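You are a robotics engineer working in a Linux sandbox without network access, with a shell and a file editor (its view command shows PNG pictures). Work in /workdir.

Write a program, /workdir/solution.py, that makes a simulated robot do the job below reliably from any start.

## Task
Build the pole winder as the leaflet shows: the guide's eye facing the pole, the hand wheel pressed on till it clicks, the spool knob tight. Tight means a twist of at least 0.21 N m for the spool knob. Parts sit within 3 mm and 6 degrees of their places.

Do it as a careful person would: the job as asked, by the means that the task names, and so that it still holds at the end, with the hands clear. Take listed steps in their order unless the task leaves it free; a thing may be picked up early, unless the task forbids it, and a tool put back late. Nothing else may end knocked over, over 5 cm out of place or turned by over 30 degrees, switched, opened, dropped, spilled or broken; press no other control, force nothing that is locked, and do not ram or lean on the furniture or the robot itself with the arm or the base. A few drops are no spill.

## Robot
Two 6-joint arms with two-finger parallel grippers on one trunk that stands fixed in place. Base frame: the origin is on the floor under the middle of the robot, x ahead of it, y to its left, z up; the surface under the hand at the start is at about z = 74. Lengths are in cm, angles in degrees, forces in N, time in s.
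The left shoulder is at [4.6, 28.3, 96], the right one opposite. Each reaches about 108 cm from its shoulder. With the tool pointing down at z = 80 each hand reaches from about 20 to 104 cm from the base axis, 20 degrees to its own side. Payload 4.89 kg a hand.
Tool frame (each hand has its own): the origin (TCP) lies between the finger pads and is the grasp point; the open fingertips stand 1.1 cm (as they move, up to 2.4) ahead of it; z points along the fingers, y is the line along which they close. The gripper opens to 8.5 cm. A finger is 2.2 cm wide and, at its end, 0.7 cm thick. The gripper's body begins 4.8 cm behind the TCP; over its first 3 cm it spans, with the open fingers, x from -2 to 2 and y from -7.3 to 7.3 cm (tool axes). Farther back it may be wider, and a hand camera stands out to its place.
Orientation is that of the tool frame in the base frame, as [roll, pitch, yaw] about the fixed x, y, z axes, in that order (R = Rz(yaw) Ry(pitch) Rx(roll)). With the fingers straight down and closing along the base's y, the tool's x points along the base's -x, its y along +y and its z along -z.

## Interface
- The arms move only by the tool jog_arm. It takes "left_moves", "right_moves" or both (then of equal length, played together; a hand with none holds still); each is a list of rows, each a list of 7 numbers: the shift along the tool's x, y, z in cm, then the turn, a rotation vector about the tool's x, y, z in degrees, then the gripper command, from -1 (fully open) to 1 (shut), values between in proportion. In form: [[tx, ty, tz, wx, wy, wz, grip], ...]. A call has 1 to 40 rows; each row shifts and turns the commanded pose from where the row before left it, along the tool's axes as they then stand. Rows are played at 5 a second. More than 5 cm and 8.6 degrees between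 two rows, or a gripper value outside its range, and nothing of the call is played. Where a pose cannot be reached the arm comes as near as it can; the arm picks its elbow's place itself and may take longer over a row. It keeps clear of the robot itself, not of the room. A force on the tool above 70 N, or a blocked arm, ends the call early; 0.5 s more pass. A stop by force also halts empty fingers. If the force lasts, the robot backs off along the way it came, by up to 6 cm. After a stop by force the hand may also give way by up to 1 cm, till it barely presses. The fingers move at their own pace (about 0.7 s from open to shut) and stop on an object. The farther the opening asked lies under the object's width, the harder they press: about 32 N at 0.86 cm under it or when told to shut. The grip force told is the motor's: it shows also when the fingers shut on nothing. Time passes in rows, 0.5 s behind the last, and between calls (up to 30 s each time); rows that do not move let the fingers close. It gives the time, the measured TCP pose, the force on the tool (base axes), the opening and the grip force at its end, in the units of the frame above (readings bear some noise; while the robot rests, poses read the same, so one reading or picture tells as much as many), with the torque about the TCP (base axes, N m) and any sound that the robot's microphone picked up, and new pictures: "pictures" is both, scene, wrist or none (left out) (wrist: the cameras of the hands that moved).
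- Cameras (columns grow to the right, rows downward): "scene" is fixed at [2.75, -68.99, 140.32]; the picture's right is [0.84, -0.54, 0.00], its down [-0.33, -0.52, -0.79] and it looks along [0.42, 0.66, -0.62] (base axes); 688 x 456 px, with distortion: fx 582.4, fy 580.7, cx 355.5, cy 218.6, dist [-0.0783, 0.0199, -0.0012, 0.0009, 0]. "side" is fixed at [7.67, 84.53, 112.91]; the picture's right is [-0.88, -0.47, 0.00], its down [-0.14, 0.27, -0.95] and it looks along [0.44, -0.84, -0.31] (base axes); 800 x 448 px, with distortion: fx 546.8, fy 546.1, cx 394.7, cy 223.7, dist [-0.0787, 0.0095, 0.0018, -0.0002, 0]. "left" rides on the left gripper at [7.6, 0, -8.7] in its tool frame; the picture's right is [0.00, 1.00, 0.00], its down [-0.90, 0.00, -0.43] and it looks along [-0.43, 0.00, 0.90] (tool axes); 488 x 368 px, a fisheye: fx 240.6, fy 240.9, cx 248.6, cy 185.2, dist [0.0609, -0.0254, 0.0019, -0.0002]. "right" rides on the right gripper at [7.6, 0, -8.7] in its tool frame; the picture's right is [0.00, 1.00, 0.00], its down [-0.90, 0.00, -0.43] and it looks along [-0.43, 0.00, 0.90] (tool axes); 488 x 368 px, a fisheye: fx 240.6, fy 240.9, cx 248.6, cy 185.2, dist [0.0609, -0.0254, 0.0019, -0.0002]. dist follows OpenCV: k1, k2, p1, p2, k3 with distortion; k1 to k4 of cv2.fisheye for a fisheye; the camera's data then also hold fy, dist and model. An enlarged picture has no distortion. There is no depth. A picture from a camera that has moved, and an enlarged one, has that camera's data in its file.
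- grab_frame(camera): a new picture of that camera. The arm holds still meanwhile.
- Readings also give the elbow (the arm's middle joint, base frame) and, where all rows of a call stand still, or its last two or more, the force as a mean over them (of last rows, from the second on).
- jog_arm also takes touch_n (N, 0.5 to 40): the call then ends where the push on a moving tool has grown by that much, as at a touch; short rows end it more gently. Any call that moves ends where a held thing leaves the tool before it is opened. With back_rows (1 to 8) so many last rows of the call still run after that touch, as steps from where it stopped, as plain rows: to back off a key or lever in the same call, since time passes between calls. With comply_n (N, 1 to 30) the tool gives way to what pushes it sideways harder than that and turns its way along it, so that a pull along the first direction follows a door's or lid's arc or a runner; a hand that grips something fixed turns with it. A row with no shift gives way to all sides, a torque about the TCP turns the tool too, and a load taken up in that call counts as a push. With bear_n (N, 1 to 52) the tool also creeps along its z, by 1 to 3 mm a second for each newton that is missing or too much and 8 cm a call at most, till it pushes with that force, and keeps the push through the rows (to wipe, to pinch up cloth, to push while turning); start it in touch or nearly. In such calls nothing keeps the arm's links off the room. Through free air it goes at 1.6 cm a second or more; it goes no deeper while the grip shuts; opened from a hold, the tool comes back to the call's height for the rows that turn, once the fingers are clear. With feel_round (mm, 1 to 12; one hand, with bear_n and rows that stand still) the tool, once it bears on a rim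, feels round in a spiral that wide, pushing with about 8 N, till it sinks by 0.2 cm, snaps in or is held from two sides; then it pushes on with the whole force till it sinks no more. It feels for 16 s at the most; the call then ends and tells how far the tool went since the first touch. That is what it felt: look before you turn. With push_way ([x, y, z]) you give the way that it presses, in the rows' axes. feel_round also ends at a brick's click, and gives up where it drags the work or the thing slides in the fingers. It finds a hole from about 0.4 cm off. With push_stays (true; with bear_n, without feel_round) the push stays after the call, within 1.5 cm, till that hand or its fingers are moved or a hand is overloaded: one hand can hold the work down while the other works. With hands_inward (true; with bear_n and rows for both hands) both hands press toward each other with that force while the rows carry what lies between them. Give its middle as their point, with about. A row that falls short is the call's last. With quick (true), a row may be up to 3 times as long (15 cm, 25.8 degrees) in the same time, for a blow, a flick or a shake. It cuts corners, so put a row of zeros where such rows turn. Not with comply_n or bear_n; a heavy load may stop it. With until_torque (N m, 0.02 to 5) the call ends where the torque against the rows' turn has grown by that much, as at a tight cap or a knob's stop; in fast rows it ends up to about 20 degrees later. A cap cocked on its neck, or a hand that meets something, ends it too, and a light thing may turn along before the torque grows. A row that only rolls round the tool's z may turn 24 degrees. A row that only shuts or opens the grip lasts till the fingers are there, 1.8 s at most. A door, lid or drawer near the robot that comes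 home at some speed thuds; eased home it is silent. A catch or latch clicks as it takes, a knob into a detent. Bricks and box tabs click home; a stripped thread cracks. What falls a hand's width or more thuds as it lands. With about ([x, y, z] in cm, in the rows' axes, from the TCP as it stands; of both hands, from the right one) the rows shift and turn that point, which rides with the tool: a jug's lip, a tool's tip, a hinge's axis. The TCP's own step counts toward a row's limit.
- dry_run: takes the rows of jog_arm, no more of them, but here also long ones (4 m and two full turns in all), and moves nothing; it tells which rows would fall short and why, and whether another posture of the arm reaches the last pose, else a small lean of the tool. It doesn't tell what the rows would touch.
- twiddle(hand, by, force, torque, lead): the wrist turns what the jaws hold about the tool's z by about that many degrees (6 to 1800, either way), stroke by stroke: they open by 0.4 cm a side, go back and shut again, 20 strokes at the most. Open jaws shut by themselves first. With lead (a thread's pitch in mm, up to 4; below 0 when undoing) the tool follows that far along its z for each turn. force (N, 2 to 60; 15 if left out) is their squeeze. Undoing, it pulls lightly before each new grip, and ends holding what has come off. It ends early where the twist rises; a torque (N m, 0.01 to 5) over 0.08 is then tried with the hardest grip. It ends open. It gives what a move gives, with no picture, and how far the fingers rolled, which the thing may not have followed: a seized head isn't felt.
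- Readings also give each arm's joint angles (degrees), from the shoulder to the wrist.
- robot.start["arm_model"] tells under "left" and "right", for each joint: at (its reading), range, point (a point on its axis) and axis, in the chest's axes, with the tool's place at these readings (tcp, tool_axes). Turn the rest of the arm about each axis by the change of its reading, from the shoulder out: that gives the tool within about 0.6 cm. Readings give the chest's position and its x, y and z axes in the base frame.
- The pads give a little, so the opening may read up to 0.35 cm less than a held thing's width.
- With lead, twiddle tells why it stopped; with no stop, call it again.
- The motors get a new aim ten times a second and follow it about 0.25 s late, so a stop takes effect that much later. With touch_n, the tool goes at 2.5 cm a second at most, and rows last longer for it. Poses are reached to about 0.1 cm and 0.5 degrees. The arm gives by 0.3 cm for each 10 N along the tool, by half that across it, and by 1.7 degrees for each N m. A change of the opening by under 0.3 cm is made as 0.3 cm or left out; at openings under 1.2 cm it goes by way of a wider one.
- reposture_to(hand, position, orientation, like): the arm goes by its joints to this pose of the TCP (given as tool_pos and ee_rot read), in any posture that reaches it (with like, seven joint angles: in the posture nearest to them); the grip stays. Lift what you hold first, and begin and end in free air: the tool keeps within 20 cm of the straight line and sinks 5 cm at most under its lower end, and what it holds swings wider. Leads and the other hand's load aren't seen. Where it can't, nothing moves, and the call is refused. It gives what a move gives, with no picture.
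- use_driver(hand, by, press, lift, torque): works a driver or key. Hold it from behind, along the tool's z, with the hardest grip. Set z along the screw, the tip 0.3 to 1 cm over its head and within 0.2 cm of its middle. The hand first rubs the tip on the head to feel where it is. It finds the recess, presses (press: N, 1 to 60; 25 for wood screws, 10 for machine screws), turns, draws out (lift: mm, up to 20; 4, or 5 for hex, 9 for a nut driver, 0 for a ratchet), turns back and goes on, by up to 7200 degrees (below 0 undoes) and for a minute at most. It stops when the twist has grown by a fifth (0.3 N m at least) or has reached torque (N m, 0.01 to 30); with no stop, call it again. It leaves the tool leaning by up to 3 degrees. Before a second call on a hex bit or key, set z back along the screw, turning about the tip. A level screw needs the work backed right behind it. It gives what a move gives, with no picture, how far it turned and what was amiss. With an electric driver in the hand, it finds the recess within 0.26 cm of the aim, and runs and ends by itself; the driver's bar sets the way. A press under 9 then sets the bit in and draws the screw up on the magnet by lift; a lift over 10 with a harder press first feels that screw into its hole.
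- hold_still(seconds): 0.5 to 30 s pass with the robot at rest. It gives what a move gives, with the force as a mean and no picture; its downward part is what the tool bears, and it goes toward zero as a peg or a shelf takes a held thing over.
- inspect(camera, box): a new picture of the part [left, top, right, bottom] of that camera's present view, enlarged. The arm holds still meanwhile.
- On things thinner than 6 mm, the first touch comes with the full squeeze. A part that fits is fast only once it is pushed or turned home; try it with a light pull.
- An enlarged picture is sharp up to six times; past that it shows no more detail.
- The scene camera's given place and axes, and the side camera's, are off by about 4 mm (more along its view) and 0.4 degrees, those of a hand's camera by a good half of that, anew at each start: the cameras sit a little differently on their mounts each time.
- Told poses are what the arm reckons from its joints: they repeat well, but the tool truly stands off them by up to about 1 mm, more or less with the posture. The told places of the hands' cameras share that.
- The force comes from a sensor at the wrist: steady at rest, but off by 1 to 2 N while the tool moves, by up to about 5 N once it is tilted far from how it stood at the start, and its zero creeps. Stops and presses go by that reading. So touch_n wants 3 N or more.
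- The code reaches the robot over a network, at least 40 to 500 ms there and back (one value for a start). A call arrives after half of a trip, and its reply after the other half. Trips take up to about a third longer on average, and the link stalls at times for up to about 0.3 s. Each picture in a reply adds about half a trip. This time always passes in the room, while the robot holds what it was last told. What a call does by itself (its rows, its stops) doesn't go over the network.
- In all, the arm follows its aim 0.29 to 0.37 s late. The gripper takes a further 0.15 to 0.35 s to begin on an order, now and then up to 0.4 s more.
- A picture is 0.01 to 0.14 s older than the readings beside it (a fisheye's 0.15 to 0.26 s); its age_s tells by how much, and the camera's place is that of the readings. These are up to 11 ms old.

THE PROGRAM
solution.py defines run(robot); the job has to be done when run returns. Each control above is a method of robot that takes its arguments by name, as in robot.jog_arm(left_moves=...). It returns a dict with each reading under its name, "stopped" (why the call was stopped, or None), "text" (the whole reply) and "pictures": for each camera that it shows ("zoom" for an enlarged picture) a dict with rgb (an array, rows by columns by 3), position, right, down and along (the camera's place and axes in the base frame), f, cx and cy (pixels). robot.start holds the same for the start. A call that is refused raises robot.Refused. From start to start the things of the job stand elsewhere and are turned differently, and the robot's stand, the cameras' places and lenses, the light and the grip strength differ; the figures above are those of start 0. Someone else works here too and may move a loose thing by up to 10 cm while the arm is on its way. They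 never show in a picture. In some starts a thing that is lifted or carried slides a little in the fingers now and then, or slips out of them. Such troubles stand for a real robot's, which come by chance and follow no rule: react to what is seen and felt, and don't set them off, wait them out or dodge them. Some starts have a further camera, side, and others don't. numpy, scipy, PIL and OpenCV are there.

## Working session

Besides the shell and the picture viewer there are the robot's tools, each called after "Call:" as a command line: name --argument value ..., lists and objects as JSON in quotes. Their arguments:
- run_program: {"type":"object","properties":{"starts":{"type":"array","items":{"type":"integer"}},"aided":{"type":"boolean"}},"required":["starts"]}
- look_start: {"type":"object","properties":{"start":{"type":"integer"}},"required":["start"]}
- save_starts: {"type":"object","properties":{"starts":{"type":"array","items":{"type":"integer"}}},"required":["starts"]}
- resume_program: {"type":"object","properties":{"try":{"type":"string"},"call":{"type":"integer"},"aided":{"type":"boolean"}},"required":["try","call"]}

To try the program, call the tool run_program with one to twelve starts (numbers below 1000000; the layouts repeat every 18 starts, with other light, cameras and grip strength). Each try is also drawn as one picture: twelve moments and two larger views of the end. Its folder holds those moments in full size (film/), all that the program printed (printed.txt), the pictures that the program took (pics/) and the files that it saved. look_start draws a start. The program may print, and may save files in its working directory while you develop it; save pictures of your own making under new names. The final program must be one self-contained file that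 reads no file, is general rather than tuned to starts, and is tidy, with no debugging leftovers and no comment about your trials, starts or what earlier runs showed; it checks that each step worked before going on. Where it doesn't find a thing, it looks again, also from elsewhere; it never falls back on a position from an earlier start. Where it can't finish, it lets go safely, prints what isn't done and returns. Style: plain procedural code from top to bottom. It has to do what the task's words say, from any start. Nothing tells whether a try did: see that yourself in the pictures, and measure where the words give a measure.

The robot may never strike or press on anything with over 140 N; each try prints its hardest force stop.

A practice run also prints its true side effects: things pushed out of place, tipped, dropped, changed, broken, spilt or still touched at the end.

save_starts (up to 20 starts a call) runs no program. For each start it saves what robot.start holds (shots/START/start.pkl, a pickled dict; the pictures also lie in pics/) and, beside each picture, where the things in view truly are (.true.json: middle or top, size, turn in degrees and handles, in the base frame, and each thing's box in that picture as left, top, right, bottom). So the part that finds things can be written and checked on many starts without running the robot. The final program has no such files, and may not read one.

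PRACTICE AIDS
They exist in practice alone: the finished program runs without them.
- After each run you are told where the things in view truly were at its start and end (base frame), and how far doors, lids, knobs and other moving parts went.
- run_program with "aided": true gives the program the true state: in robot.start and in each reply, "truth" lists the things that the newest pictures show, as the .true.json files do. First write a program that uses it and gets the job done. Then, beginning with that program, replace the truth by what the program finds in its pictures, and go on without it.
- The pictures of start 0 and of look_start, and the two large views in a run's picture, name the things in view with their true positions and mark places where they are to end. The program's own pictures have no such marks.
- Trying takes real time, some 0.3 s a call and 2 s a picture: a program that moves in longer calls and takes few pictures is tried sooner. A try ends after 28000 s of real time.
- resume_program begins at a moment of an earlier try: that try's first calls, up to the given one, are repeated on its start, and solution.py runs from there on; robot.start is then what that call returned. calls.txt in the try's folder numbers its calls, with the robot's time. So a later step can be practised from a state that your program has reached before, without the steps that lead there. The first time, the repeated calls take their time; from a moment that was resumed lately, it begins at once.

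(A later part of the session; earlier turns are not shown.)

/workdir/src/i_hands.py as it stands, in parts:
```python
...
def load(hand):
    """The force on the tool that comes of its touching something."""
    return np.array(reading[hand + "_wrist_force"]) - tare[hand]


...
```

Call:
run_program --starts '[194,195,196,197,198,199,200,201,202,203,204,205]'

```text
start 194: the program ran to its end; ended at 1249 s after 378 calls; force stops 0; side effects: none; picture: runs/039_start194/film.png
truly, at the start (base frame, cm): winder base middle [52.5, 11.0, 79.8], turned -90.0 degrees; drip pan middle [66.5, 7.5, 75.9], turned -90.0 degrees; upright middle [61.9, -10.8, 80.3], turned 60.0 degrees; bearing middle [53.3, -8.4, 76.0], turned 6.0 degrees; keeper middle [46.9, -12.7, 75.6], turned 56.0 degrees; upright middle [54.2, -25.1, 80.3], turned -149.0 degrees; bearing middle [60.4, -19.7, 76.0], turned -146.0 degrees; keeper middle [66.9, -23.8, 75.6], turned -27.0 degrees; wrapped pole middle [65.8, 37.3, 77.9], turned 0.0 degrees; felt brake pad middle [39.4, 18.2, 75.2], turned 120.0 degrees; twine spool middle [56.1, 42.7, 77.6], turned -94.0 degrees; twine guide middle [53.5, 33.5, 79.3], turned -90.0 degrees; hand wheel middle [47.1, -22.6, 76.3], turned 77.0 degrees; spool knob middle [53.7, 51.3, 75.7], turned -113.0 degrees; winder board middle [55.0, 11.0, 74.4], turned -90.0 degrees; winder leaflet middle [84.0, 17.2, 87.3], turned -86.0 degrees
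truly, at the end (base frame, cm): winder base middle [52.4, 11.2, 79.8], turned -90.0 degrees; drip pan middle [56.0, 11.2, 78.5], turned -90.0 degrees; upright middle [56.0, -0.4, 81.1], turned 90.0 degrees; bearing middle [56.1, -0.3, 84.4], turned -90.0 degrees; keeper middle [56.0, -0.4, 86.2], turned 90.0 degrees; upright middle [56.0, 22.7, 81.1], turned 90.0 degrees; bearing middle [56.1, 22.7, 84.4], turned -90.0 degrees; keeper middle [56.0, 22.7, 86.2], turned 90.0 degrees; wrapped pole middle [56.1, 10.5, 84.8], turned 0.0 degrees; felt brake pad middle [47.8, 16.7, 78.0], turned -36.0 degrees; twine spool middle [47.8, 16.7, 81.2], turned -51.0 degrees; twine guide middle [47.8, 5.6, 80.1], turned -90.0 degrees; hand wheel middle [56.0, -3.8, 84.8], turned 180.0 degrees; spool knob middle [47.8, 16.7, 84.8], turned -63.0 degrees; pole rest middle [65.5, 38.0, 75.7], turned -90.0 degrees
The pole winder is built.

start 195: the program ran to its end; ended at 1281 s after 374 calls; force stops 0; side effects: none; picture: runs/039_start195/film.png
truly, at the start (base frame, cm): winder base middle [43.5, 10.6, 79.8], turned -67.0 degrees; drip pan middle [61.5, 7.5, 75.9], turned -90.0 degrees; upright middle [60.5, -12.0, 80.3], turned 0.0 degrees; bearing middle [55.6, -12.5, 76.0], turned 91.0 degrees; keeper middle [44.0, -11.6, 75.6], turned -177.0 degrees; upright middle [58.2, -29.5, 80.3], turned 128.0 degrees; bearing middle [49.5, -14.5, 76.0], turned -117.0 degrees; keeper middle [40.9, -23.4, 75.6], turned -114.0 degrees; wrapped pole middle [60.8, 37.3, 77.9], turned 0.0 degrees; felt brake pad middle [49.8, 48.0, 75.4], turned 107.0 degrees; twine spool middle [39.2, 50.0, 77.6], turned 153.0 degrees; twine guide middle [48.5, 33.5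, 79.3], turned -90.0 degrees; hand wheel middle [49.4, -29.3, 76.3], turned -106.0 degrees; spool knob middle [42.9, 41.6, 75.7], turned -36.0 degrees; pole rest middle [60.5, 38.0, 75.7], turned -90.0 degrees; winder board middle [50.0, 11.0, 74.4], turned -90.0 degrees
truly, at the end (base frame, cm): winder base middle [43.5, 10.6, 79.8], turned -67.0 degrees; drip pan middle [46.9, 12.1, 78.5], turned -67.0 degrees; upright middle [42.3, 22.6, 81.1], turned -67.0 degrees; bearing middle [42.4, 22.7, 84.4], turned 113.0 degrees; keeper middle [42.3, 22.7, 86.2], turned 113.0 degrees; upright middle [51.4, 1.5, 81.1], turned 113.0 degrees; bearing middle [51.5, 1.5, 84.4], turned 113.0 degrees; keeper middle [51.4, 1.5, 86.2], turned -66.0 degrees; wrapped pole middle [47.2, 11.5, 84.8], turned 23.0 degrees; felt brake pad middle [37.1, 13.8, 78.0], turned 27.0 degrees; twine spool middle [37.1, 13.9, 81.2], turned -50.0 degrees; twine guide middle [41.5, 3.7, 80.1], turned -67.0 degrees; hand wheel middle [52.9, -1.6, 84.8], turned 23.0 degrees; spool knob middle [37.1, 13.9, 84.8], turned 5.0 degrees; pole rest middle [60.5, 38.0, 75.7], turned -90.0 degrees
The pole winder is built.

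start 196: the program ran to its end; ended at 1373 s after 482 calls; force stops 0; side effects: pw knob on the floor; picture: runs/039_start196/film.png
truly, at the start (base frame, cm): winder base middle [38.2, 15.0, 79.8], turned 88.0 degrees; drip pan middle [51.4, 6.3, 75.9], turned -92.0 degrees; upright middle [38.1, -12.0, 80.3], turned -160.0 degrees; bearing middle [44.5, -9.0, 76.0], turned -24.0 degrees; keeper middle [30.9, -10.6, 75.6], turned -92.0 degrees; upright middle [49.2, -30.5, 80.3], turned -2.0 degrees; bearing middle [51.5, -15.9, 76.0], turned 73.0 degrees; keeper middle [35.6, -21.3, 75.6], turned 25.0 degrees; wrapped pole middle [51.6, 36.0, 77.9], turned -2.0 degrees; felt brake pad middle [25.1, 19.6, 75.3], turned -78.0 degrees; twine spool middle [37.5, 50.0, 77.6], turned 164.0 degrees; twine guide middle [39.2, 32.6, 79.3], turned -92.0 degrees; hand wheel middle [32.1, -30.6, 76.3], turned -93.0 degrees; spool knob middle [24.7, 36.8, 75.2], turned 19.0 degrees; winder leaflet middle [71.2, 21.1, 87.3], turned -98.0 degrees; winder board middle [40.0, 10.1, 74.4], turned -92.0 degrees
truly, at the end (base frame, cm): winder base middle [38.2, 15.0, 79.8], turned 88.0 degrees; drip pan middle [34.6, 15.1, 78.5], turned -92.0 degrees; upright middle [34.2, 3.6, 81.1], turned -92.0 degrees; bearing middle [34.3, 3.6, 84.4], turned -92.0 degrees; keeper middle [35.0, 26.6, 86.2], turned -92.0 degrees; upright middle [35.0, 26.6, 81.1], turned -92.0 degrees; bearing middle [35.0, 26.5, 84.4], turned 88.0 degrees; keeper middle [34.2, 3.7, 86.2], turned 88.0 degrees; wrapped pole middle [34.6, 15.8, 84.8], turned 178.0 degrees; felt brake pad middle [42.7, 9.4, 78.0], turned -31.0 degrees; twine spool middle [42.7, 9.3, 81.2],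 turned 176.0 degrees; twine guide middle [39.2, 32.6, 79.3], turned -92.0 degrees; hand wheel middle [35.1, 30.1, 84.8], turned -2.0 degrees; spool knob middle [-2.3, 24.8, 1.6], turned 73.0 degrees; pole rest middle [51.4, 36.8, 75.7], turned -92.0 degrees
Not done: knob, guide

start 197: the program ran to its end; ended at 1608 s after 448 calls; force stops 0; side effects: none; picture: runs/039_start197/film.png
truly, at the start (base frame, cm): winder base middle [41.2, -1.2, 79.8], turned 77.0 degrees; drip pan middle [62.1, 0.9, 75.9], turned -106.0 degrees; upright middle [62.4, -16.5, 80.3], turned 142.0 degrees; bearing middle [57.7, -22.9, 76.0], turned 8.0 degrees; keeper middle [41.5, -20.0, 75.6], turned -90.0 degrees; upright middle [56.0, -32.8, 80.3], turned 26.0 degrees; bearing middle [51.6, -40.5, 76.0], turned 63.0 degrees; keeper middle [59.3, -40.8, 75.6], turned 44.0 degrees; wrapped pole middle [60.8, 27.3, 77.9], turned 0.0 degrees; felt brake pad middle [47.7, 41.7, 75.4], turned 1.0 degrees; twine spool middle [53.2, 30.0, 77.6], turned 19.0 degrees; twine guide middle [48.5, 23.5, 79.3], turned -90.0 degrees; hand wheel middle [43.6, -38.6, 76.3], turned 162.0 degrees; spool knob middle [40.9, 36.4, 75.7], turned 8.0 degrees; winder board middle [50.0, 1.0, 74.4], turned -90.0 degrees; pole rest middle [60.5, 28.0, 75.7], turned -90.0 degrees
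truly, at the end (base frame, cm): winder base middle [41.2, -1.3, 79.8], turned 77.0 degrees; drip pan middle [37.8, -0.4, 78.5], turned -103.0 degrees; upright middle [40.3, 10.8, 81.1], turned -103.0 degrees; bearing middle [40.3, 10.7, 84.4], turned 77.0 degrees; keeper middle [35.1, -11.6, 86.2], turned -103.0 degrees; upright middle [35.1, -11.6, 81.1], turned 77.0 degrees; bearing middle [35.2, -11.7, 84.4], turned 77.0 degrees; keeper middle [40.2, 10.8, 86.2], turned -103.0 degrees; wrapped pole middle [37.9, 0.2, 84.8], turned 167.0 degrees; felt brake pad middle [44.5, -7.7, 78.0], turned 110.0 degrees; twine spool middle [44.4, -7.7, 81.2], turned -86.0 degrees; twine guide middle [46.9, 3.0, 80.1], turned -103.0 degrees; hand wheel middle [41.0, 14.1, 84.8], turned -13.0 degrees; spool knob middle [44.4, -7.6, 84.8], turned -166.0 degrees; pole rest middle [60.5, 28.0, 75.7], turned -90.0 degrees
The pole winder is built.

start 198: the program ran to its end; ended at 1456 s after 393 calls; force stops 0; side effects: none; picture: runs/039_start198/film.png
truly, at the start (base frame, cm): winder base middle [47.5, 1.0, 79.8], turned -90.0 degrees; drip pan middle [62.3, -6.7, 75.9], turned 93.0 degrees; upright middle [58.0, -21.0, 80.3], turned 170.0 degrees; bearing middle [48.8, -18.3, 76.0], turned 115.0 degrees; keeper middle [41.5, -20.0, 75.6], turned -90.0 degrees; upright middle [44.3, -28.9, 80.3], turned -99.0 degrees; bearing middle [49.3, -34.4, 76.0], turned 42.0 degrees; keeper middle [53.5, -40.1, 75.6], turned -109.0 degrees; wrapped pole middle [60.8, 27.3, 77.9], turned 0.0 degrees; felt brake pad middle [42.0, 38.1, 75.4], turned -136.0 degrees; twine spool middle [52.0, 31.2, 77.6], turned 59.0 degrees; twine guide middle [48.5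, 23.5, 79.3], turned -90.0 degrees; hand wheel middle [41.5, -36.0, 76.3], turned -90.0 degrees; spool knob middle [53.4, 40.9, 75.7], turned -128.0 degrees; winder board middle [50.0, 1.0, 74.4], turned -90.0 degrees; pole rest middle [60.5, 28.0, 75.7], turned -90.0 degrees
truly, at the end (base frame, cm): winder base middle [47.5, 1.0, 79.8], turned -90.0 degrees; drip pan middle [51.0, 1.0, 78.8], turned 90.0 degrees; upright middle [51.1, 12.5, 81.1], turned 90.0 degrees; bearing middle [51.1, -10.5, 84.4], turned 90.0 degrees; keeper middle [51.1, 12.6, 86.2], turned 90.0 degrees; upright middle [51.1, -10.5, 81.1], turned -90.0 degrees; bearing middle [51.1, 12.6, 84.4], turned 90.0 degrees; keeper middle [51.1, -10.6, 86.2], turned -90.0 degrees; wrapped pole middle [51.2, 0.4, 84.8], turned 0.0 degrees; felt brake pad middle [42.9, 6.5, 78.0], turned 164.0 degrees; twine spool middle [42.9, 6.5, 81.2], turned 104.0 degrees; twine guide middle [42.9, -4.5, 80.1], turned 90.0 degrees; hand wheel middle [51.1, -13.9, 84.8], turned 179.0 degrees; spool knob middle [42.9, 6.5, 84.8], turned 143.0 degrees
The pole winder is built.

start 199: the program ran to its end; ended at 1310 s after 384 calls; force stops 0; side effects: none; picture: runs/039_start199/film.png
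truly, at the start (base frame, cm): winder base middle [72.5, 6.0, 79.8], turned -90.0 degrees; drip pan middle [86.5, 2.5, 75.9], turned -90.0 degrees; upright middle [83.0, -14.7, 80.3], turned -88.0 degrees; bearing middle [77.0, -15.0, 76.0], turned -90.0 degrees; keeper middle [71.0, -12.7, 75.6], turned 99.0 degrees; upright middle [75.1, -22.2, 80.3], turned 56.0 degrees; bearing middle [75.7, -31.8, 76.0], turned 125.0 degrees; keeper middle [66.5, -22.5, 75.6], turned -90.0 degrees; wrapped pole middle [85.8, 32.3, 77.9], turned 0.0 degrees; felt brake pad middle [58.9, 34.8, 75.1], turned 36.0 degrees; twine spool middle [75.7, 40.7, 77.6], turned -73.0 degrees; twine guide middle [73.5, 28.5, 79.3], turned -90.0 degrees; hand wheel middle [65.4, -35.6, 76.3], turned 92.0 degrees; spool knob middle [63.8, 41.4, 75.7], turned 97.0 degrees; winder board middle [75.0, 6.0, 74.4], turned -90.0 degrees; pole rest middle [85.5, 33.0, 75.7], turned -90.0 degrees
truly, at the end (base frame, cm): winder base middle [72.5, 6.1, 79.8], turned -90.0 degrees; drip pan middle [76.1, 6.1, 78.5], turned -90.0 degrees; upright middle [76.1, -5.5, 81.1], turned -90.0 degrees; bearing middle [76.1, -5.4, 84.4], turned -90.0 degrees; keeper middle [76.1, 17.6, 86.2], turned -91.0 degrees; upright middle [76.1, 17.6, 81.1], turned -90.0 degrees; bearing middle [76.2, 17.6, 84.4], turned -90.0 degrees; keeper middle [76.1, -5.4, 86.2], turned -90.0 degrees; wrapped pole middle [76.2, 5.4, 84.8], turned 0.0 degrees; felt brake pad middle [67.9, 11.5, 78.0], turned -162.0 degrees; twine spool middle [67.8, 11.6, 81.2], turned -29.0 degrees; twine guide middle [67.9, 0.6, 80.1], turned -90.0 degrees; hand wheel middle [76.1, -8.9, 84.8], turned 180.0 degrees; spool knob middle [67.9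, 11.6, 84.8], turned 154.0 degrees
The pole winder is built.

start 200: the program ran to its end; ended at 1453 s after 428 calls; force stops 0; side effects: none; picture: runs/039_start200/film.png
truly, at the start (base frame, cm): winder base middle [47.0, 2.2, 79.8], turned 87.0 degrees; drip pan middle [61.7, -2.4, 75.9], turned -90.0 degrees; upright middle [58.8, -16.4, 80.3], turned -103.0 degrees; bearing middle [52.6, -17.0, 76.0], turned 84.0 degrees; keeper middle [45.5, -18.3, 75.6], turned 52.0 degrees; upright middle [51.1, -33.8, 80.3], turned -104.0 degrees; bearing middle [47.8, -25.9, 76.0], turned -7.0 degrees; keeper middle [62.3, -39.0, 75.6], turned 7.0 degrees; wrapped pole middle [61.1, 27.4, 77.9], turned 0.0 degrees; felt brake pad middle [41.3, 30.9, 75.4], turned -97.0 degrees; twine spool middle [35.9, 41.0, 77.6], turned 162.0 degrees; twine guide middle [48.8, 23.6, 79.3], turned -90.0 degrees; hand wheel middle [42.0, -37.7, 76.3], turned 8.0 degrees; spool knob middle [42.6, 40.5, 75.7], turned -115.0 degrees; winder board middle [50.2, 1.2, 74.4], turned -90.0 degrees; pole rest middle [60.8, 28.1, 75.7], turned -90.0 degrees
truly, at the end (base frame, cm): winder base middle [46.9, 2.0, 79.8], turned 87.0 degrees; drip pan middle [43.4, 2.2, 78.5], turned -93.0 degrees; upright middle [44.0, 13.7, 81.1], turned -93.0 degrees; bearing middle [44.1, 13.7, 84.4], turned 87.0 degrees; keeper middle [42.7, -9.2, 86.2], turned 87.0 degrees; upright middle [42.7, -9.2, 81.1], turned -93.0 degrees; bearing middle [42.7, -9.3, 84.4], turned -93.0 degrees; keeper middle [44.0, 13.7, 86.2], turned 86.0 degrees; wrapped pole middle [43.5, 2.9, 84.8], turned 177.0 degrees; felt brake pad middle [51.2, -3.7, 78.0], turned -135.0 degrees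; twine spool middle [51.2, -3.7, 81.2], turned -153.0 degrees; twine guide middle [51.9, 7.2, 80.1], turned -93.0 degrees; hand wheel middle [44.3, 17.2, 84.8], turned 177.0 degrees; spool knob middle [51.2, -3.7, 84.8], turned -80.0 degrees
The pole winder is built.

start 201: the program ran to its end; ended at 1534 s after 474 calls; force stops 0; side effects: none; picture: runs/039_start201/film.png
truly, at the start (base frame, cm): winder base middle [77.9, 3.5, 79.8], turned -135.0 degrees; drip pan middle [85.3, -8.9, 75.9], turned -135.0 degrees; upright middle [70.7, -16.7, 80.3], turned -160.0 degrees; bearing middle [65.7, -12.3, 76.0], turned -115.0 degrees; keeper middle [61.3, -7.7, 75.6], turned -62.0 degrees; upright middle [61.0, -19.3, 80.3], turned 77.0 degrees; bearing middle [58.7, -25.6, 76.0], turned -133.0 degrees; keeper middle [44.6, -22.5, 75.6], turned 30.0 degrees; wrapped pole middle [105.9, 12.5, 77.9], turned -45.0 degrees; felt brake pad middle [84.0, 26.6, 75.4], turned 117.0 degrees; twine spool middle [104.6, 33.5, 77.6], turned -20.0 degrees; twine guide middle [94.5, 18.6, 79.3], turned -135.0 degrees; hand wheel middle [52.2, -20.8, 76.3], turned 32.0 degrees; spool knob middle [97.6, 40.3, 75.7], turned -49.0 degrees; winder board middle [79.6, 1.7, 74.4], turned -135.0 degrees
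truly, at the end (base frame, cm): winder base middle [77.9, 3.5, 79.8], turned -135.0 degrees; drip pan middle [80.5, 1.0, 78.5], turned -135.0 degrees; upright middle [72.2, -7.2, 81.1], turned -135.0 degrees; bearing middle [72.2, -7.1, 84.4], turned 45.0 degrees; keeper middle [72.3, -7.2, 86.2], turned 45.0 degrees; upright middle [88.5, 9.1, 81.1], turned 45.0 degrees; bearing middle [88.5, 9.1, 84.4], turned 45.0 degrees; keeper middle [88.5, 9.1, 86.2], turned -135.0 degrees; wrapped pole middle [79.9, 0.6, 84.8], turned -45.0 degrees; felt brake pad middle [78.5, 10.7, 78.0], turned 119.0 degrees; twine spool middle [78.5, 10.7, 81.2], turned -92.0 degrees; twine guide middle [70.8, 2.9, 80.1], turned 44.0 degrees; hand wheel middle [69.7, -9.5, 84.8], turned -45.0 degrees; spool knob middle [78.5, 10.7, 84.8], turned -27.0 degrees
The pole winder is built.

start 202: the program ran to its end; ended at 1297 s after 377 calls; force stops 0; side effects: none; picture: runs/039_start202/film.png
truly, at the start (base frame, cm): winder base middle [47.9, 11.5, 79.8], turned -90.0 degrees; drip pan middle [62.0, 8.1, 75.9], turned -90.0 degrees; upright middle [59.2, -12.3, 80.3], turned -45.0 degrees; bearing middle [50.4, -11.7, 76.0], turned -81.0 degrees; keeper middle [42.1, -9.5, 75.6], turned -90.0 degrees; upright middle [41.5, -30.1, 80.3], turned 42.0 degrees; bearing middle [53.9, -23.3, 76.0], turned 39.0 degrees; keeper middle [49.7, -29.4, 75.6], turned -117.0 degrees; wrapped pole middle [61.1, 37.8, 77.9], turned 0.0 degrees; felt brake pad middle [52.7, 43.3, 75.4], turned 104.0 degrees; twine spool middle [36.2, 48.8, 77.6], turned 133.0 degrees; twine guide middle [48.8, 34.0, 79.3], turned -90.0 degrees; hand wheel middle [44.1, -17.1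, 76.3], turned -6.0 degrees; spool knob middle [44.4, 48.9, 75.7], turned 128.0 degrees; winder board middle [50.4, 11.5, 74.4], turned -90.0 degrees; pole rest middle [60.8, 38.5, 75.7], turned -90.0 degrees
truly, at the end (base frame, cm): winder base middle [47.9, 11.5, 79.8], turned -90.0 degrees; drip pan middle [51.5, 11.5, 78.5], turned -90.0 degrees; upright middle [51.5, 23.1, 81.1], turned 90.0 degrees; bearing middle [51.6, 23.1, 84.4], turned -90.0 degrees; keeper middle [51.5, 23.1, 86.2], turned 90.0 degrees; upright middle [51.6, 0.0, 81.1], turned 90.0 degrees; bearing middle [51.7, 0.0, 84.4], turned -90.0 degrees; keeper middle [51.6, 0.0, 86.2], turned -89.0 degrees; wrapped pole middle [51.7, 10.9, 84.8], turned 0.0 degrees; felt brake pad middle [43.3, 17.0, 78.0], turned 120.0 degrees; twine spool middle [43.3, 17.0, 81.2], turned -2.0 degrees; twine guide middle [43.4, 6.0, 80.1], turned -90.0 degrees; hand wheel middle [51.8, -3.4, 84.8], turned -180.0 degrees; spool knob middle [43.3, 17.0, 84.8], turned -173.0 degrees; pole rest middle [60.8, 38.6, 75.7], turned -90.0 degrees
The pole winder is built.

start 203: the program ran to its end; ended at 1505 s after 453 calls; force stops 0; side effects: none; picture: runs/039_start203/film.png
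truly, at the start (base frame, cm): winder base middle [37.5, 6.4, 79.8], turned -91.0 degrees; drip pan middle [50.2, -3.5, 75.9], turned -89.0 degrees; upright middle [50.1, -16.8, 80.3], turned -1.0 degrees; bearing middle [45.7, -15.8, 76.0], turned 149.0 degrees; keeper middle [34.8, -14.8, 75.6], turned 145.0 degrees; upright middle [41.6, -33.7, 80.3], turned -79.0 degrees; bearing middle [42.4, -26.4, 76.0], turned 100.0 degrees; keeper middle [50.0, -35.6, 75.6], turned -92.0 degrees; wrapped pole middle [51.2, 32.4, 77.9], turned -1.0 degrees; felt brake pad middle [23.9, 6.0, 75.1], turned 9.0 degrees; twine spool middle [42.6, 36.1, 77.6], turned -70.0 degrees; twine guide middle [38.8, 28.8, 79.3], turned -91.0 degrees; hand wheel middle [35.1, -26.5, 76.3], turned 106.0 degrees; spool knob middle [42.6, 43.2, 75.7], turned -162.0 degrees; winder board middle [40.0, 6.3, 74.4], turned -91.0 degrees; winder leaflet middle [70.6, 14.1, 87.3], turned -81.0 degrees
truly, at the end (base frame, cm): winder base middle [37.3, 6.6, 79.8], turned -91.0 degrees; drip pan middle [40.8, 6.6, 78.5], turned -91.0 degrees; upright middle [40.7, -5.0, 81.1], turned -91.0 degrees; bearing middle [40.8, -4.9, 84.4], turned 89.0 degrees; keeper middle [40.8, -5.0, 86.2], turned 89.0 degrees; upright middle [41.1, 18.0, 81.1], turned 89.0 degrees; bearing middle [41.1, 18.1, 84.4], turned -91.0 degrees; keeper middle [41.1, 18.1, 86.2], turned 89.0 degrees; wrapped pole middle [41.0, 5.9, 84.8], turned -1.0 degrees; felt brake pad middle [32.8, 12.2, 78.0], turned -92.0 degrees; twine spool middle [32.8, 12.1, 81.2], turned -26.0 degrees; twine guide middle [32.6, 1.1, 80.1], turned -91.0 degrees; hand wheel middle [40.8, -8.4, 84.8], turned 179.0 degrees; spool knob middle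 [32.8, 12.2, 84.8], turned -137.0 degrees; pole rest middle [50.9, 33.2, 75.7], turned -91.0 degrees
The pole winder is built.

start 204: the program ran to its end; ended at 1398 s after 391 calls; force stops 0; side effects: none; picture: runs/039_start204/film.png
truly, at the start (base frame, cm): winder base middle [42.5, 11.0, 79.8], turned -90.0 degrees; drip pan middle [56.5, 7.5, 75.9], turned -90.0 degrees; upright middle [55.5, -12.0, 80.3], turned 0.0 degrees; bearing middle [50.0, -8.9, 76.0], turned -78.0 degrees; keeper middle [36.5, -10.0, 75.6], turned -90.0 degrees; upright middle [55.0, -26.5, 80.3], turned -178.0 degrees; bearing middle [52.4, -18.2, 76.0], turned 63.0 degrees; keeper middle [46.0, -25.6, 75.6], turned -61.0 degrees; wrapped pole middle [55.8, 37.3, 77.9], turned 0.0 degrees; felt brake pad middle [39.9, 49.1, 75.4], turned 124.0 degrees; twine spool middle [32.1, 33.6, 77.6], turned 60.0 degrees; twine guide middle [43.5, 33.5, 79.3], turned -90.0 degrees; hand wheel middle [41.5, -17.9, 76.3], turned -96.0 degrees; spool knob middle [32.3, 44.3, 75.7], turned 76.0 degrees; pole rest middle [55.5, 38.0, 75.7], turned -90.0 degrees; winder leaflet middle [79.3, 12.1, 87.3], turned -81.0 degrees
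truly, at the end (base frame, cm): winder base middle [42.5, 10.9, 79.8], turned -90.0 degrees; drip pan middle [46.1, 10.9, 78.5], turned -90.0 degrees; upright middle [46.1, 22.4, 81.1], turned 90.0 degrees; bearing middle [46.2, 22.5, 84.4], turned 90.0 degrees; keeper middle [46.1, 22.5, 86.2], turned 90.0 degrees; upright middle [46.2, -0.5, 81.1], turned 90.0 degrees; bearing middle [46.2, -0.5, 84.4], turned 90.0 degrees; keeper middle [46.1, -0.5, 86.2], turned -90.0 degrees; wrapped pole middle [46.2, 10.3, 84.8], turned 0.0 degrees; felt brake pad middle [37.9, 16.4, 78.0], turned 35.0 degrees; twine spool middle [37.8, 16.4, 81.2], turned 106.0 degrees; twine guide middle [37.9, 5.4, 80.1], turned -90.0 degrees; hand wheel middle [46.3, -4.0, 84.8], turned 0.0 degrees; spool knob middle [37.9, 16.4, 84.8], turned -43.0 degrees; pole rest middle [55.5, 38.0, 75.7], turned -90.0 degrees
The pole winder is built.

start 205: the program ran to its end; ended at 1372 s after 419 calls; force stops 0; side effects: none; picture: runs/039_start205/film.png
truly, at the start (base frame, cm): winder base middle [37.5, 11.0, 79.8], turned -90.0 degrees; drip pan middle [51.5, 7.5, 75.9], turned -90.0 degrees; upright middle [50.5, -12.0, 80.3], turned 0.0 degrees; bearing middle [44.2, -12.3, 76.0], turned -164.0 degrees; keeper middle [35.7, -8.6, 75.6], turned 29.0 degrees; upright middle [50.8, -28.6, 80.3], turned 25.0 degrees; bearing middle [37.9, -19.5, 76.0], turned -57.0 degrees; keeper middle [31.5, -17.5, 75.6], turned -90.0 degrees; wrapped pole middle [50.8, 37.3, 77.9], turned 0.0 degrees; felt brake pad middle [25.4, 21.3, 75.4], turned 79.0 degrees; twine spool middle [29.9, 49.9, 77.6], turned -55.0 degrees; twine guide middle [38.5, 33.5, 79.3],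 turned -90.0 degrees; hand wheel middle [37.7, -30.5, 76.3], turned -17.0 degrees; spool knob middle [41.8, 44.1, 75.7], turned 166.0 degrees; winder leaflet middle [73.2, 2.1, 87.3], turned -87.0 degrees; winder board middle [40.0, 11.0, 74.4], turned -90.0 degrees
truly, at the end (base frame, cm): winder base middle [37.5, 11.0, 79.8], turned -90.0 degrees; drip pan middle [41.1, 11.0, 78.5], turned -90.0 degrees; upright middle [41.0, 22.5, 81.1], turned -90.0 degrees; bearing middle [41.1, -0.4, 84.4], turned -90.0 degrees; keeper middle [41.1, -0.5, 86.2], turned -90.0 degrees; upright middle [41.1, -0.5, 81.1], turned -90.0 degrees; bearing middle [41.0, 22.6, 84.4], turned -90.0 degrees; keeper middle [41.0, 22.6, 86.2], turned 90.0 degrees; wrapped pole middle [41.1, 10.4, 84.8], turned 0.0 degrees; felt brake pad middle [32.9, 16.5, 78.0], turned 117.0 degrees; twine spool middle [32.9, 16.5, 81.2], turned -114.0 degrees; twine guide middle [32.9, 5.5, 80.1], turned -90.0 degrees; hand wheel middle [41.2, -3.9, 84.8], turned -180.0 degrees; spool knob middle [32.8, 16.5, 84.8], turned -139.0 degrees; pole rest middle [50.5, 38.0, 75.7], turned -90.0 degrees
The pole winder is built.
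```

```bash
cd /workdir; awk '{print $1,$2,$4}' runs/039_start196/calls.txt | sed -n '335,420p' | paste - - - - - -; ls runs/039_start196/film; echo; awk '{print $1,$2,$4}' runs/039_start198/calls.txt | sed -n '50,175p' | paste - - - - - -; ls runs/039_start198/film
```

```text
335 977.7 jog_arm	336 977.8 inspect	337 983.1 jog_arm	338 988.4 jog_arm	339 988.6 inspect	340 988.8 inspect
341 989.0 inspect	342 997.9 jog_arm	343 999.7 jog_arm	344 1003.2 jog_arm	345 1005.1 jog_arm	346 1006.9 jog_arm
347 1010.6 jog_arm	348 1012.4 jog_arm	349 1014.1 jog_arm	350 1015.9 jog_arm	351 1017.6 jog_arm	352 1019.4 jog_arm
353 1021.7 jog_arm	354 1023.5 jog_arm	355 1025.5 jog_arm	356 1028.0 jog_arm	357 1030.0 jog_arm	358 1032.5 jog_arm
359 1032.7 inspect	360 1033.0 inspect	361 1033.2 inspect	362 1039.3 jog_arm	363 1044.2 jog_arm	364 1054.0 jog_arm
365 1054.2 inspect	366 1057.9 jog_arm	367 1061.2 jog_arm	368 1063.2 jog_arm	369 1069.9 hold_still	370 1072.4 jog_arm
371 1076.1 jog_arm	372 1076.3 inspect	373 1081.6 jog_arm	374 1086.3 jog_arm	375 1086.5 inspect	376 1086.7 inspect
377 1087.0 inspect	378 1093.0 jog_arm	379 1099.0 jog_arm	380 1100.9 jog_arm	381 1103.5 jog_arm	382 1103.6 inspect
383 1103.8 inspect	384 1104.1 inspect	385 1110.7 jog_arm	386 1115.2 jog_arm	387 1124.8 jog_arm	388 1125.0 inspect
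389 1128.7 jog_arm	390 1132.2 jog_arm	391 1134.4 jog_arm	392 1137.2 jog_arm	393 1141.3 jog_arm	394 1141.5 inspect
395 1146.8 jog_arm	396 1151.1 jog_arm	397 1151.3 inspect	398 1151.6 inspect	399 1151.8 inspect	400 1154.9 jog_arm
401 1161.3 jog_arm	402 1163.6 jog_arm	403 1166.2 jog_arm	404 1166.3 inspect	405 1166.6 inspect	406 1166.8 inspect
407 1174.2 jog_arm	408 1178.0 jog_arm	409 1211.6 jog_arm	410 1211.7 inspect	411 1215.4 jog_arm	412 1219.0 jog_arm
413 1220.9 jog_arm	414 1223.5 jog_arm	415 1225.1 jog_arm	416 1226.3 jog_arm	417 1227.5 jog_arm	418 1228.6 jog_arm
419 1229.8 jog_arm	420 1231.0 jog_arm				
00_0s.png
01_48s.png
02_77s.png
03_141s.png
04_245s.png
05_348s.png
06_434s.png
07_602s.png
08_835s.png
09_1099s.png
10_1223s.png
11_1373s.png

50 198.8 inspect	51 204.3 jog_arm	52 205.0 inspect	53 214.3 jog_arm	54 214.8 inspect	55 223.4 jog_arm
56 223.9 inspect	57 236.4 jog_arm	58 242.3 jog_arm	59 242.8 inspect	60 247.0 jog_arm	61 250.8 jog_arm
62 253.1 jog_arm	63 256.3 jog_arm	64 260.7 jog_arm	65 261.1 inspect	66 267.0 jog_arm	67 270.8 jog_arm
68 271.3 inspect	69 272.0 inspect	70 272.7 inspect	71 287.4 jog_arm	72 292.3 jog_arm	73 294.4 jog_arm
74 296.8 jog_arm	75 299.7 jog_arm	76 300.2 inspect	77 300.8 inspect	78 301.5 inspect	79 307.8 jog_arm
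80 313.0 jog_arm	81 318.6 jog_arm	82 319.0 inspect	83 323.3 jog_arm	84 327.0 jog_arm	85 329.3 jog_arm
86 332.3 jog_arm	87 335.6 jog_arm	88 336.0 inspect	89 341.9 jog_arm	90 346.9 jog_arm	91 347.4 inspect
92 348.2 inspect	93 348.9 inspect	94 352.7 jog_arm	95 357.4 jog_arm	96 359.6 jog_arm	97 362.1 jog_arm
98 365.1 jog_arm	99 365.6 inspect	100 366.3 inspect	101 366.9 inspect	102 373.9 jog_arm	103 378.7 jog_arm
104 385.5 jog_arm	105 385.9 inspect	106 390.1 jog_arm	107 394.0 jog_arm	108 396.3 jog_arm	109 399.4 jog_arm
110 402.6 jog_arm	111 403.1 inspect	112 408.4 jog_arm	113 411.1 jog_arm	114 414.0 jog_arm	115 417.0 jog_arm
116 417.5 inspect	117 423.4 jog_arm	118 424.0 inspect	119 427.6 jog_arm	120 428.1 inspect	121 435.6 jog_arm
122 442.4 jog_arm	123 442.8 inspect	124 447.2 jog_arm	125 451.2 jog_arm	126 453.6 jog_arm	127 456.7 jog_arm
128 461.6 jog_arm	129 462.2 inspect	130 468.0 jog_arm	131 472.1 jog_arm	132 472.6 inspect	133 473.3 inspect
134 474.0 inspect	135 482.0 jog_arm	136 486.7 jog_arm	137 489.0 jog_arm	138 491.9 jog_arm	139 492.4 inspect
140 493.1 inspect	141 493.9 inspect	142 500.6 jog_arm	143 507.5 jog_arm	144 511.9 jog_arm	145 512.4 inspect
146 516.8 jog_arm	147 520.5 jog_arm	148 523.0 jog_arm	149 526.1 jog_arm	150 529.4 jog_arm	151 529.9 inspect
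152 535.8 jog_arm	153 542.0 jog_arm	154 542.5 inspect	155 543.2 inspect	156 543.9 inspect	157 548.7 jog_arm
158 553.6 jog_arm	159 555.8 jog_arm	160 558.9 jog_arm	161 559.4 inspect	162 560.1 inspect	163 560.9 inspect
164 568.4 jog_arm	165 572.4 jog_arm	166 572.9 inspect	167 576.6 jog_arm	168 577.1 inspect	169 582.6 jog_arm
170 592.7 jog_arm	171 593.2 inspect	172 597.4 jog_arm	173 601.2 jog_arm	174 603.6 jog_arm	175 606.5 jog_arm
00_0s.png
01_48s.png
02_77s.png
03_115s.png
04_236s.png
05_347s.png
06_436s.png
07_604s.png
08_837s.png
09_1092s.png
10_1263s.png
11_1456s.png
```

View /workdir/runs/039_start198/film.png

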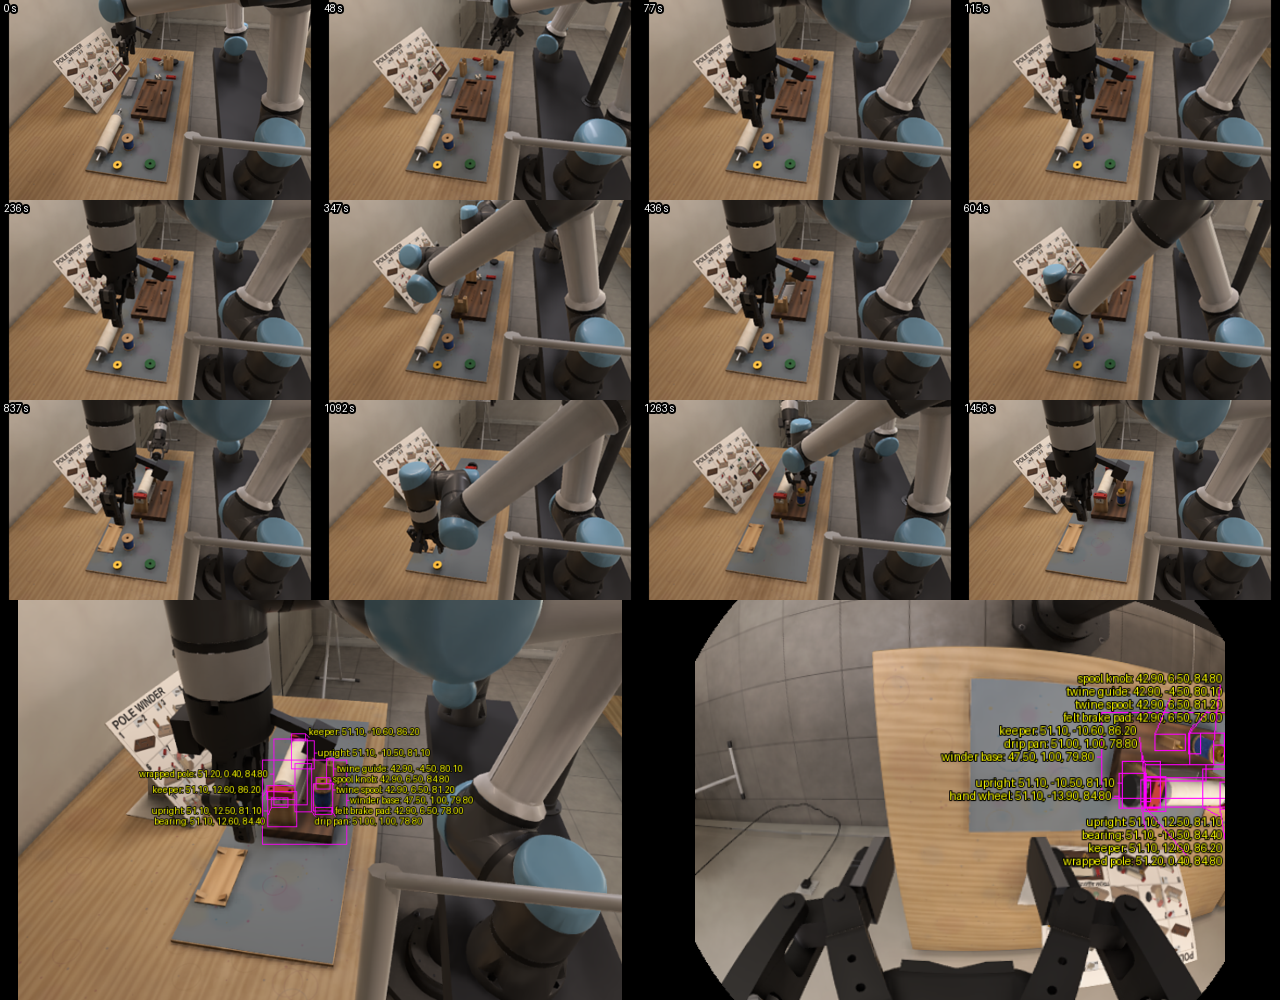

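```bash
cd /workdir && python - <<'EOF'
import json,glob
for j in sorted(glob.glob('runs/039_start198/pics/*_zoom.json')):
    n=int(j.split('/')[-1][:3])
    if 105<n<165:p=json.load(open(j));print(n,p['position'],p['along'],p['f'])
EOF
cat dev/mont.py; cat runs/039_start198/printed.txt
```

```text
108 [45.49, -21.52, 101.04] [-0.0733, -0.4295, -0.9001] 880.3
115 [50.91, -2.86, 105.13] [-0.002, -0.4306, -0.9025] 303.5
119 [50.93, -2.88, 96.08] [0.0071, -0.4374, -0.8992] 386.0
120 [51.04, 13.11, 101.02] [0.3043, -0.7527, -0.5838] 719.5
121 [51.04, 13.11, 101.02] [0.3043, -0.7527, -0.5838] 205.7
127 [51.06, -2.85, 97.84] [-0.0061, -0.4294, -0.9031] 458.0
129 [51.03, 13.11, 101.02] [0.3043, -0.7527, -0.5838] 781.3
130 [51.03, 13.11, 101.02] [0.3044, -0.7527, -0.5838] 205.7
135 [61.88, 0.77, 95.55] [0.0178, -0.429, -0.9032] 441.6
141 [51.02, 8.71, 100.3] [0.0012, -0.4347, -0.9005] 335.4
147 [51.08, 10.25, 106.0] [-0.002, -0.5794, -0.815] 684.3
149 [35.77, -7.74, 101.76] [0.6977, 0.4004, -0.594] 670.2
151 [47.42, 0.94, 115.95] [0.2147, 0.2137, -0.953] 394.9
155 [57.36, -43.75, 92.88] [-0.435, 0.481, -0.7612] 1304.0
162 [61.04, 12.6, 105.24] [-0.6471, -0.0064, -0.7624] 621.7
import sys,cv2,glob,numpy as np
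def mont(files,out,cols=3,size=None):
    I=[cv2.imread(f) for f in files]
    if size: I=[cv2.resize(i,(size,int(i.shape[0]*size/i.shape[1])),interpolation=cv2.INTER_AREA if size<i.shape[1] else cv2.INTER_CUBIC) for i in I]
    H=max(i.shape[0] for i in I);W=max(i.shape[1] for i in I)
    rows=(len(I)+cols-1)//cols
    M=np.zeros((rows*H,cols*W,3),np.uint8)
    for k,(i,f) in enumerate(zip(I,files)):
        i=i.copy();cv2.putText(i,f.split('/')[-1][:-4],(3,14),0,.45,(0,255,255),1)
        M[k//cols*H:k//cols*H+i.shape[0],k%cols*W:k%cols*W+i.shape[1]]=i
    cv2.imwrite(out,M)
if __name__=='__main__':
    mont(sys.argv[3:],'/tmp/m.png',int(sys.argv[1]),int(sys.argv[2]))
The pole winder is built.
```

```bash
cd /workdir && P=runs/039_start198/pics; python dev/mont.py 3 488 $P/135_zoom.png $P/141_zoom.png $P/147_zoom.png $P/149_zoom.png $P/151_zoom.png $P/162_zoom.png
```

```text
(no output)
```

View /tmp/m.png

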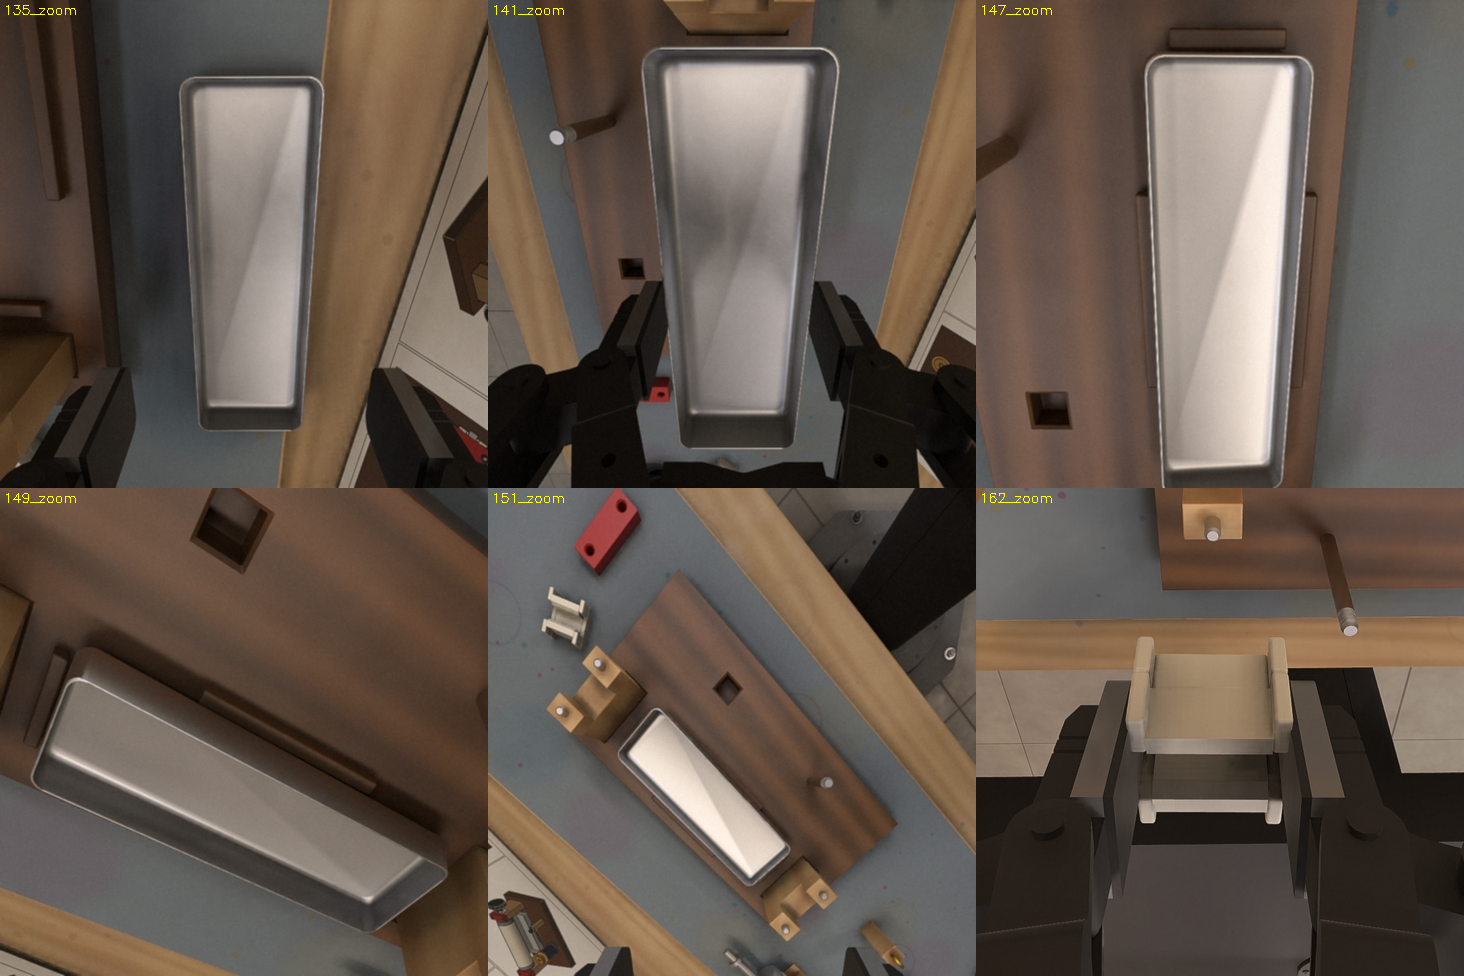

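```bash
cd /workdir && awk '{print $1,$2,$4}' runs/039_start196/calls.txt | sed -n '405,482p' | paste - - - - - -; python - <<'EOF'
import json,glob
for j in sorted(glob.glob('runs/039_start196/pics/*_zoom.json'))[-30:]:
    n=int(j.split('/')[-1][:3])
    p=json.load(open(j));print(n,p['position'],p['along'],p['f'])
EOF
```

```text
405 1166.6 inspect	406 1166.8 inspect	407 1174.2 jog_arm	408 1178.0 jog_arm	409 1211.6 jog_arm	410 1211.7 inspect
411 1215.4 jog_arm	412 1219.0 jog_arm	413 1220.9 jog_arm	414 1223.5 jog_arm	415 1225.1 jog_arm	416 1226.3 jog_arm
417 1227.5 jog_arm	418 1228.6 jog_arm	419 1229.8 jog_arm	420 1231.0 jog_arm	421 1232.2 jog_arm	422 1233.4 jog_arm
423 1234.6 jog_arm	424 1235.7 jog_arm	425 1236.9 jog_arm	426 1238.0 jog_arm	427 1239.1 jog_arm	428 1240.2 jog_arm
429 1241.4 jog_arm	430 1242.5 jog_arm	431 1243.6 jog_arm	432 1244.8 jog_arm	433 1246.0 jog_arm	434 1247.1 jog_arm
435 1248.2 jog_arm	436 1249.3 jog_arm	437 1250.5 jog_arm	438 1251.6 jog_arm	439 1252.7 jog_arm	440 1253.8 jog_arm
441 1254.9 jog_arm	442 1256.1 jog_arm	443 1257.2 jog_arm	444 1258.3 jog_arm	445 1259.5 jog_arm	446 1260.5 jog_arm
447 1262.6 jog_arm	448 1265.2 jog_arm	449 1268.2 jog_arm	450 1268.3 inspect	451 1272.0 jog_arm	452 1272.2 inspect
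453 1282.3 jog_arm	454 1282.4 inspect	455 1285.6 jog_arm	456 1285.7 inspect	457 1289.2 jog_arm	458 1293.2 jog_arm
459 1293.4 inspect	460 1296.5 jog_arm	461 1296.6 inspect	462 1304.0 jog_arm	463 1306.6 jog_arm	464 1306.8 inspect
465 1310.9 jog_arm	466 1311.1 inspect	467 1315.0 jog_arm	468 1318.2 jog_arm	469 1318.3 inspect	470 1324.4 jog_arm
471 1324.6 inspect	472 1338.4 jog_arm	473 1341.5 jog_arm	474 1341.6 inspect	475 1345.9 jog_arm	476 1346.1 inspect
477 1349.9 jog_arm	478 1353.1 jog_arm	479 1353.3 inspect	480 1358.0 jog_arm	481 1358.2 inspect	482 1373.0 jog_arm
420 [41.23, 9.14, 108.98] [-0.067, -0.0172, -0.9976] 674.5
423 [41.25, 8.91, 99.96] [-0.0792, -0.0153, -0.9967] 823.9
424 [27.3, 0.44, 106.46] [0.697, 0.3996, -0.5954] 860.9
425 [27.3, 0.44, 106.46] [0.697, 0.3996, -0.5954] 409.4
431 [43.46, 9.58, 97.0] [-0.0501, -0.0083, -0.9987] 912.0
432 [27.3, 0.44, 106.46] [0.697, 0.3995, -0.5954] 1101.7
433 [27.3, 0.44, 106.46] [0.697, 0.3995, -0.5954] 409.4
437 [35.17, 49.35, 98.9] [0.1811, 0.0503, -0.9822] 980.7
443 [38.19, 6.92, 110.71] [0.1599, 0.086, -0.9834] 450.5
446 [38.18, 6.88, 101.79] [0.1662, 0.0925, -0.9818] 577.3
447 [30.97, -11.28, 103.56] [0.6252, 0.6551, -0.4241] 719.0
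448 [30.97, -11.28, 103.56] [0.6252, 0.6551, -0.4241] 511.2
454 [39.36, 7.75, 98.38] [0.1655, 0.0803, -0.9829] 630.5
455 [30.97, -11.28, 103.56] [0.6252, 0.6551, -0.4241] 846.9
456 [30.97, -11.28, 103.56] [0.6252, 0.6552, -0.4241] 511.2
460 [26.17, 37.54, 96.51] [0.0069, -0.0392, -0.9992] 1362.7
501 [31.46, 35.1, 119.67] [-0.0064, 0.001, -1.0] 425.2
503 [20.27, 6.91, 107.64] [0.307, 0.7457, -0.5913] 388.4
505 [41.06, 42.03, 121.09] [0.3019, 0.0024, -0.9533] 382.6
507 [40.38, 21.03, 120.89] [0.3018, 0.0026, -0.9534] 382.6
511 [39.6, -0.95, 120.89] [0.302, -0.0008, -0.9533] 380.6
513 [38.97, -21.92, 120.95] [0.3019, -0.0005, -0.9533] 382.6
516 [43.29, 53.49, 118.82] [0.4356, -0.3239, -0.8399] 383.8
518 [56.12, 9.06, 118.83] [0.1399, 0.1836, -0.973] 402.4
521 [35.84, -23.68, 112.54] [0.5487, 0.5289, -0.6474] 396.1
523 [70.37, -9.48, 112.53] [-0.7408, -0.1777, -0.6478] 393.8
526 [32.11, 55.95, 118.8] [0.2995, -0.2937, -0.9078] 384.7
528 [31.32, 7.88, 118.85] [0.3051, 0.2903, -0.907] 384.7
531 [30.74, -26.45, 112.57] [0.3004, 0.5569, -0.7744] 378.5
534 [30.04, 4.32, 112.49] [0.2118, -0.7346, -0.6446] 394.4
```

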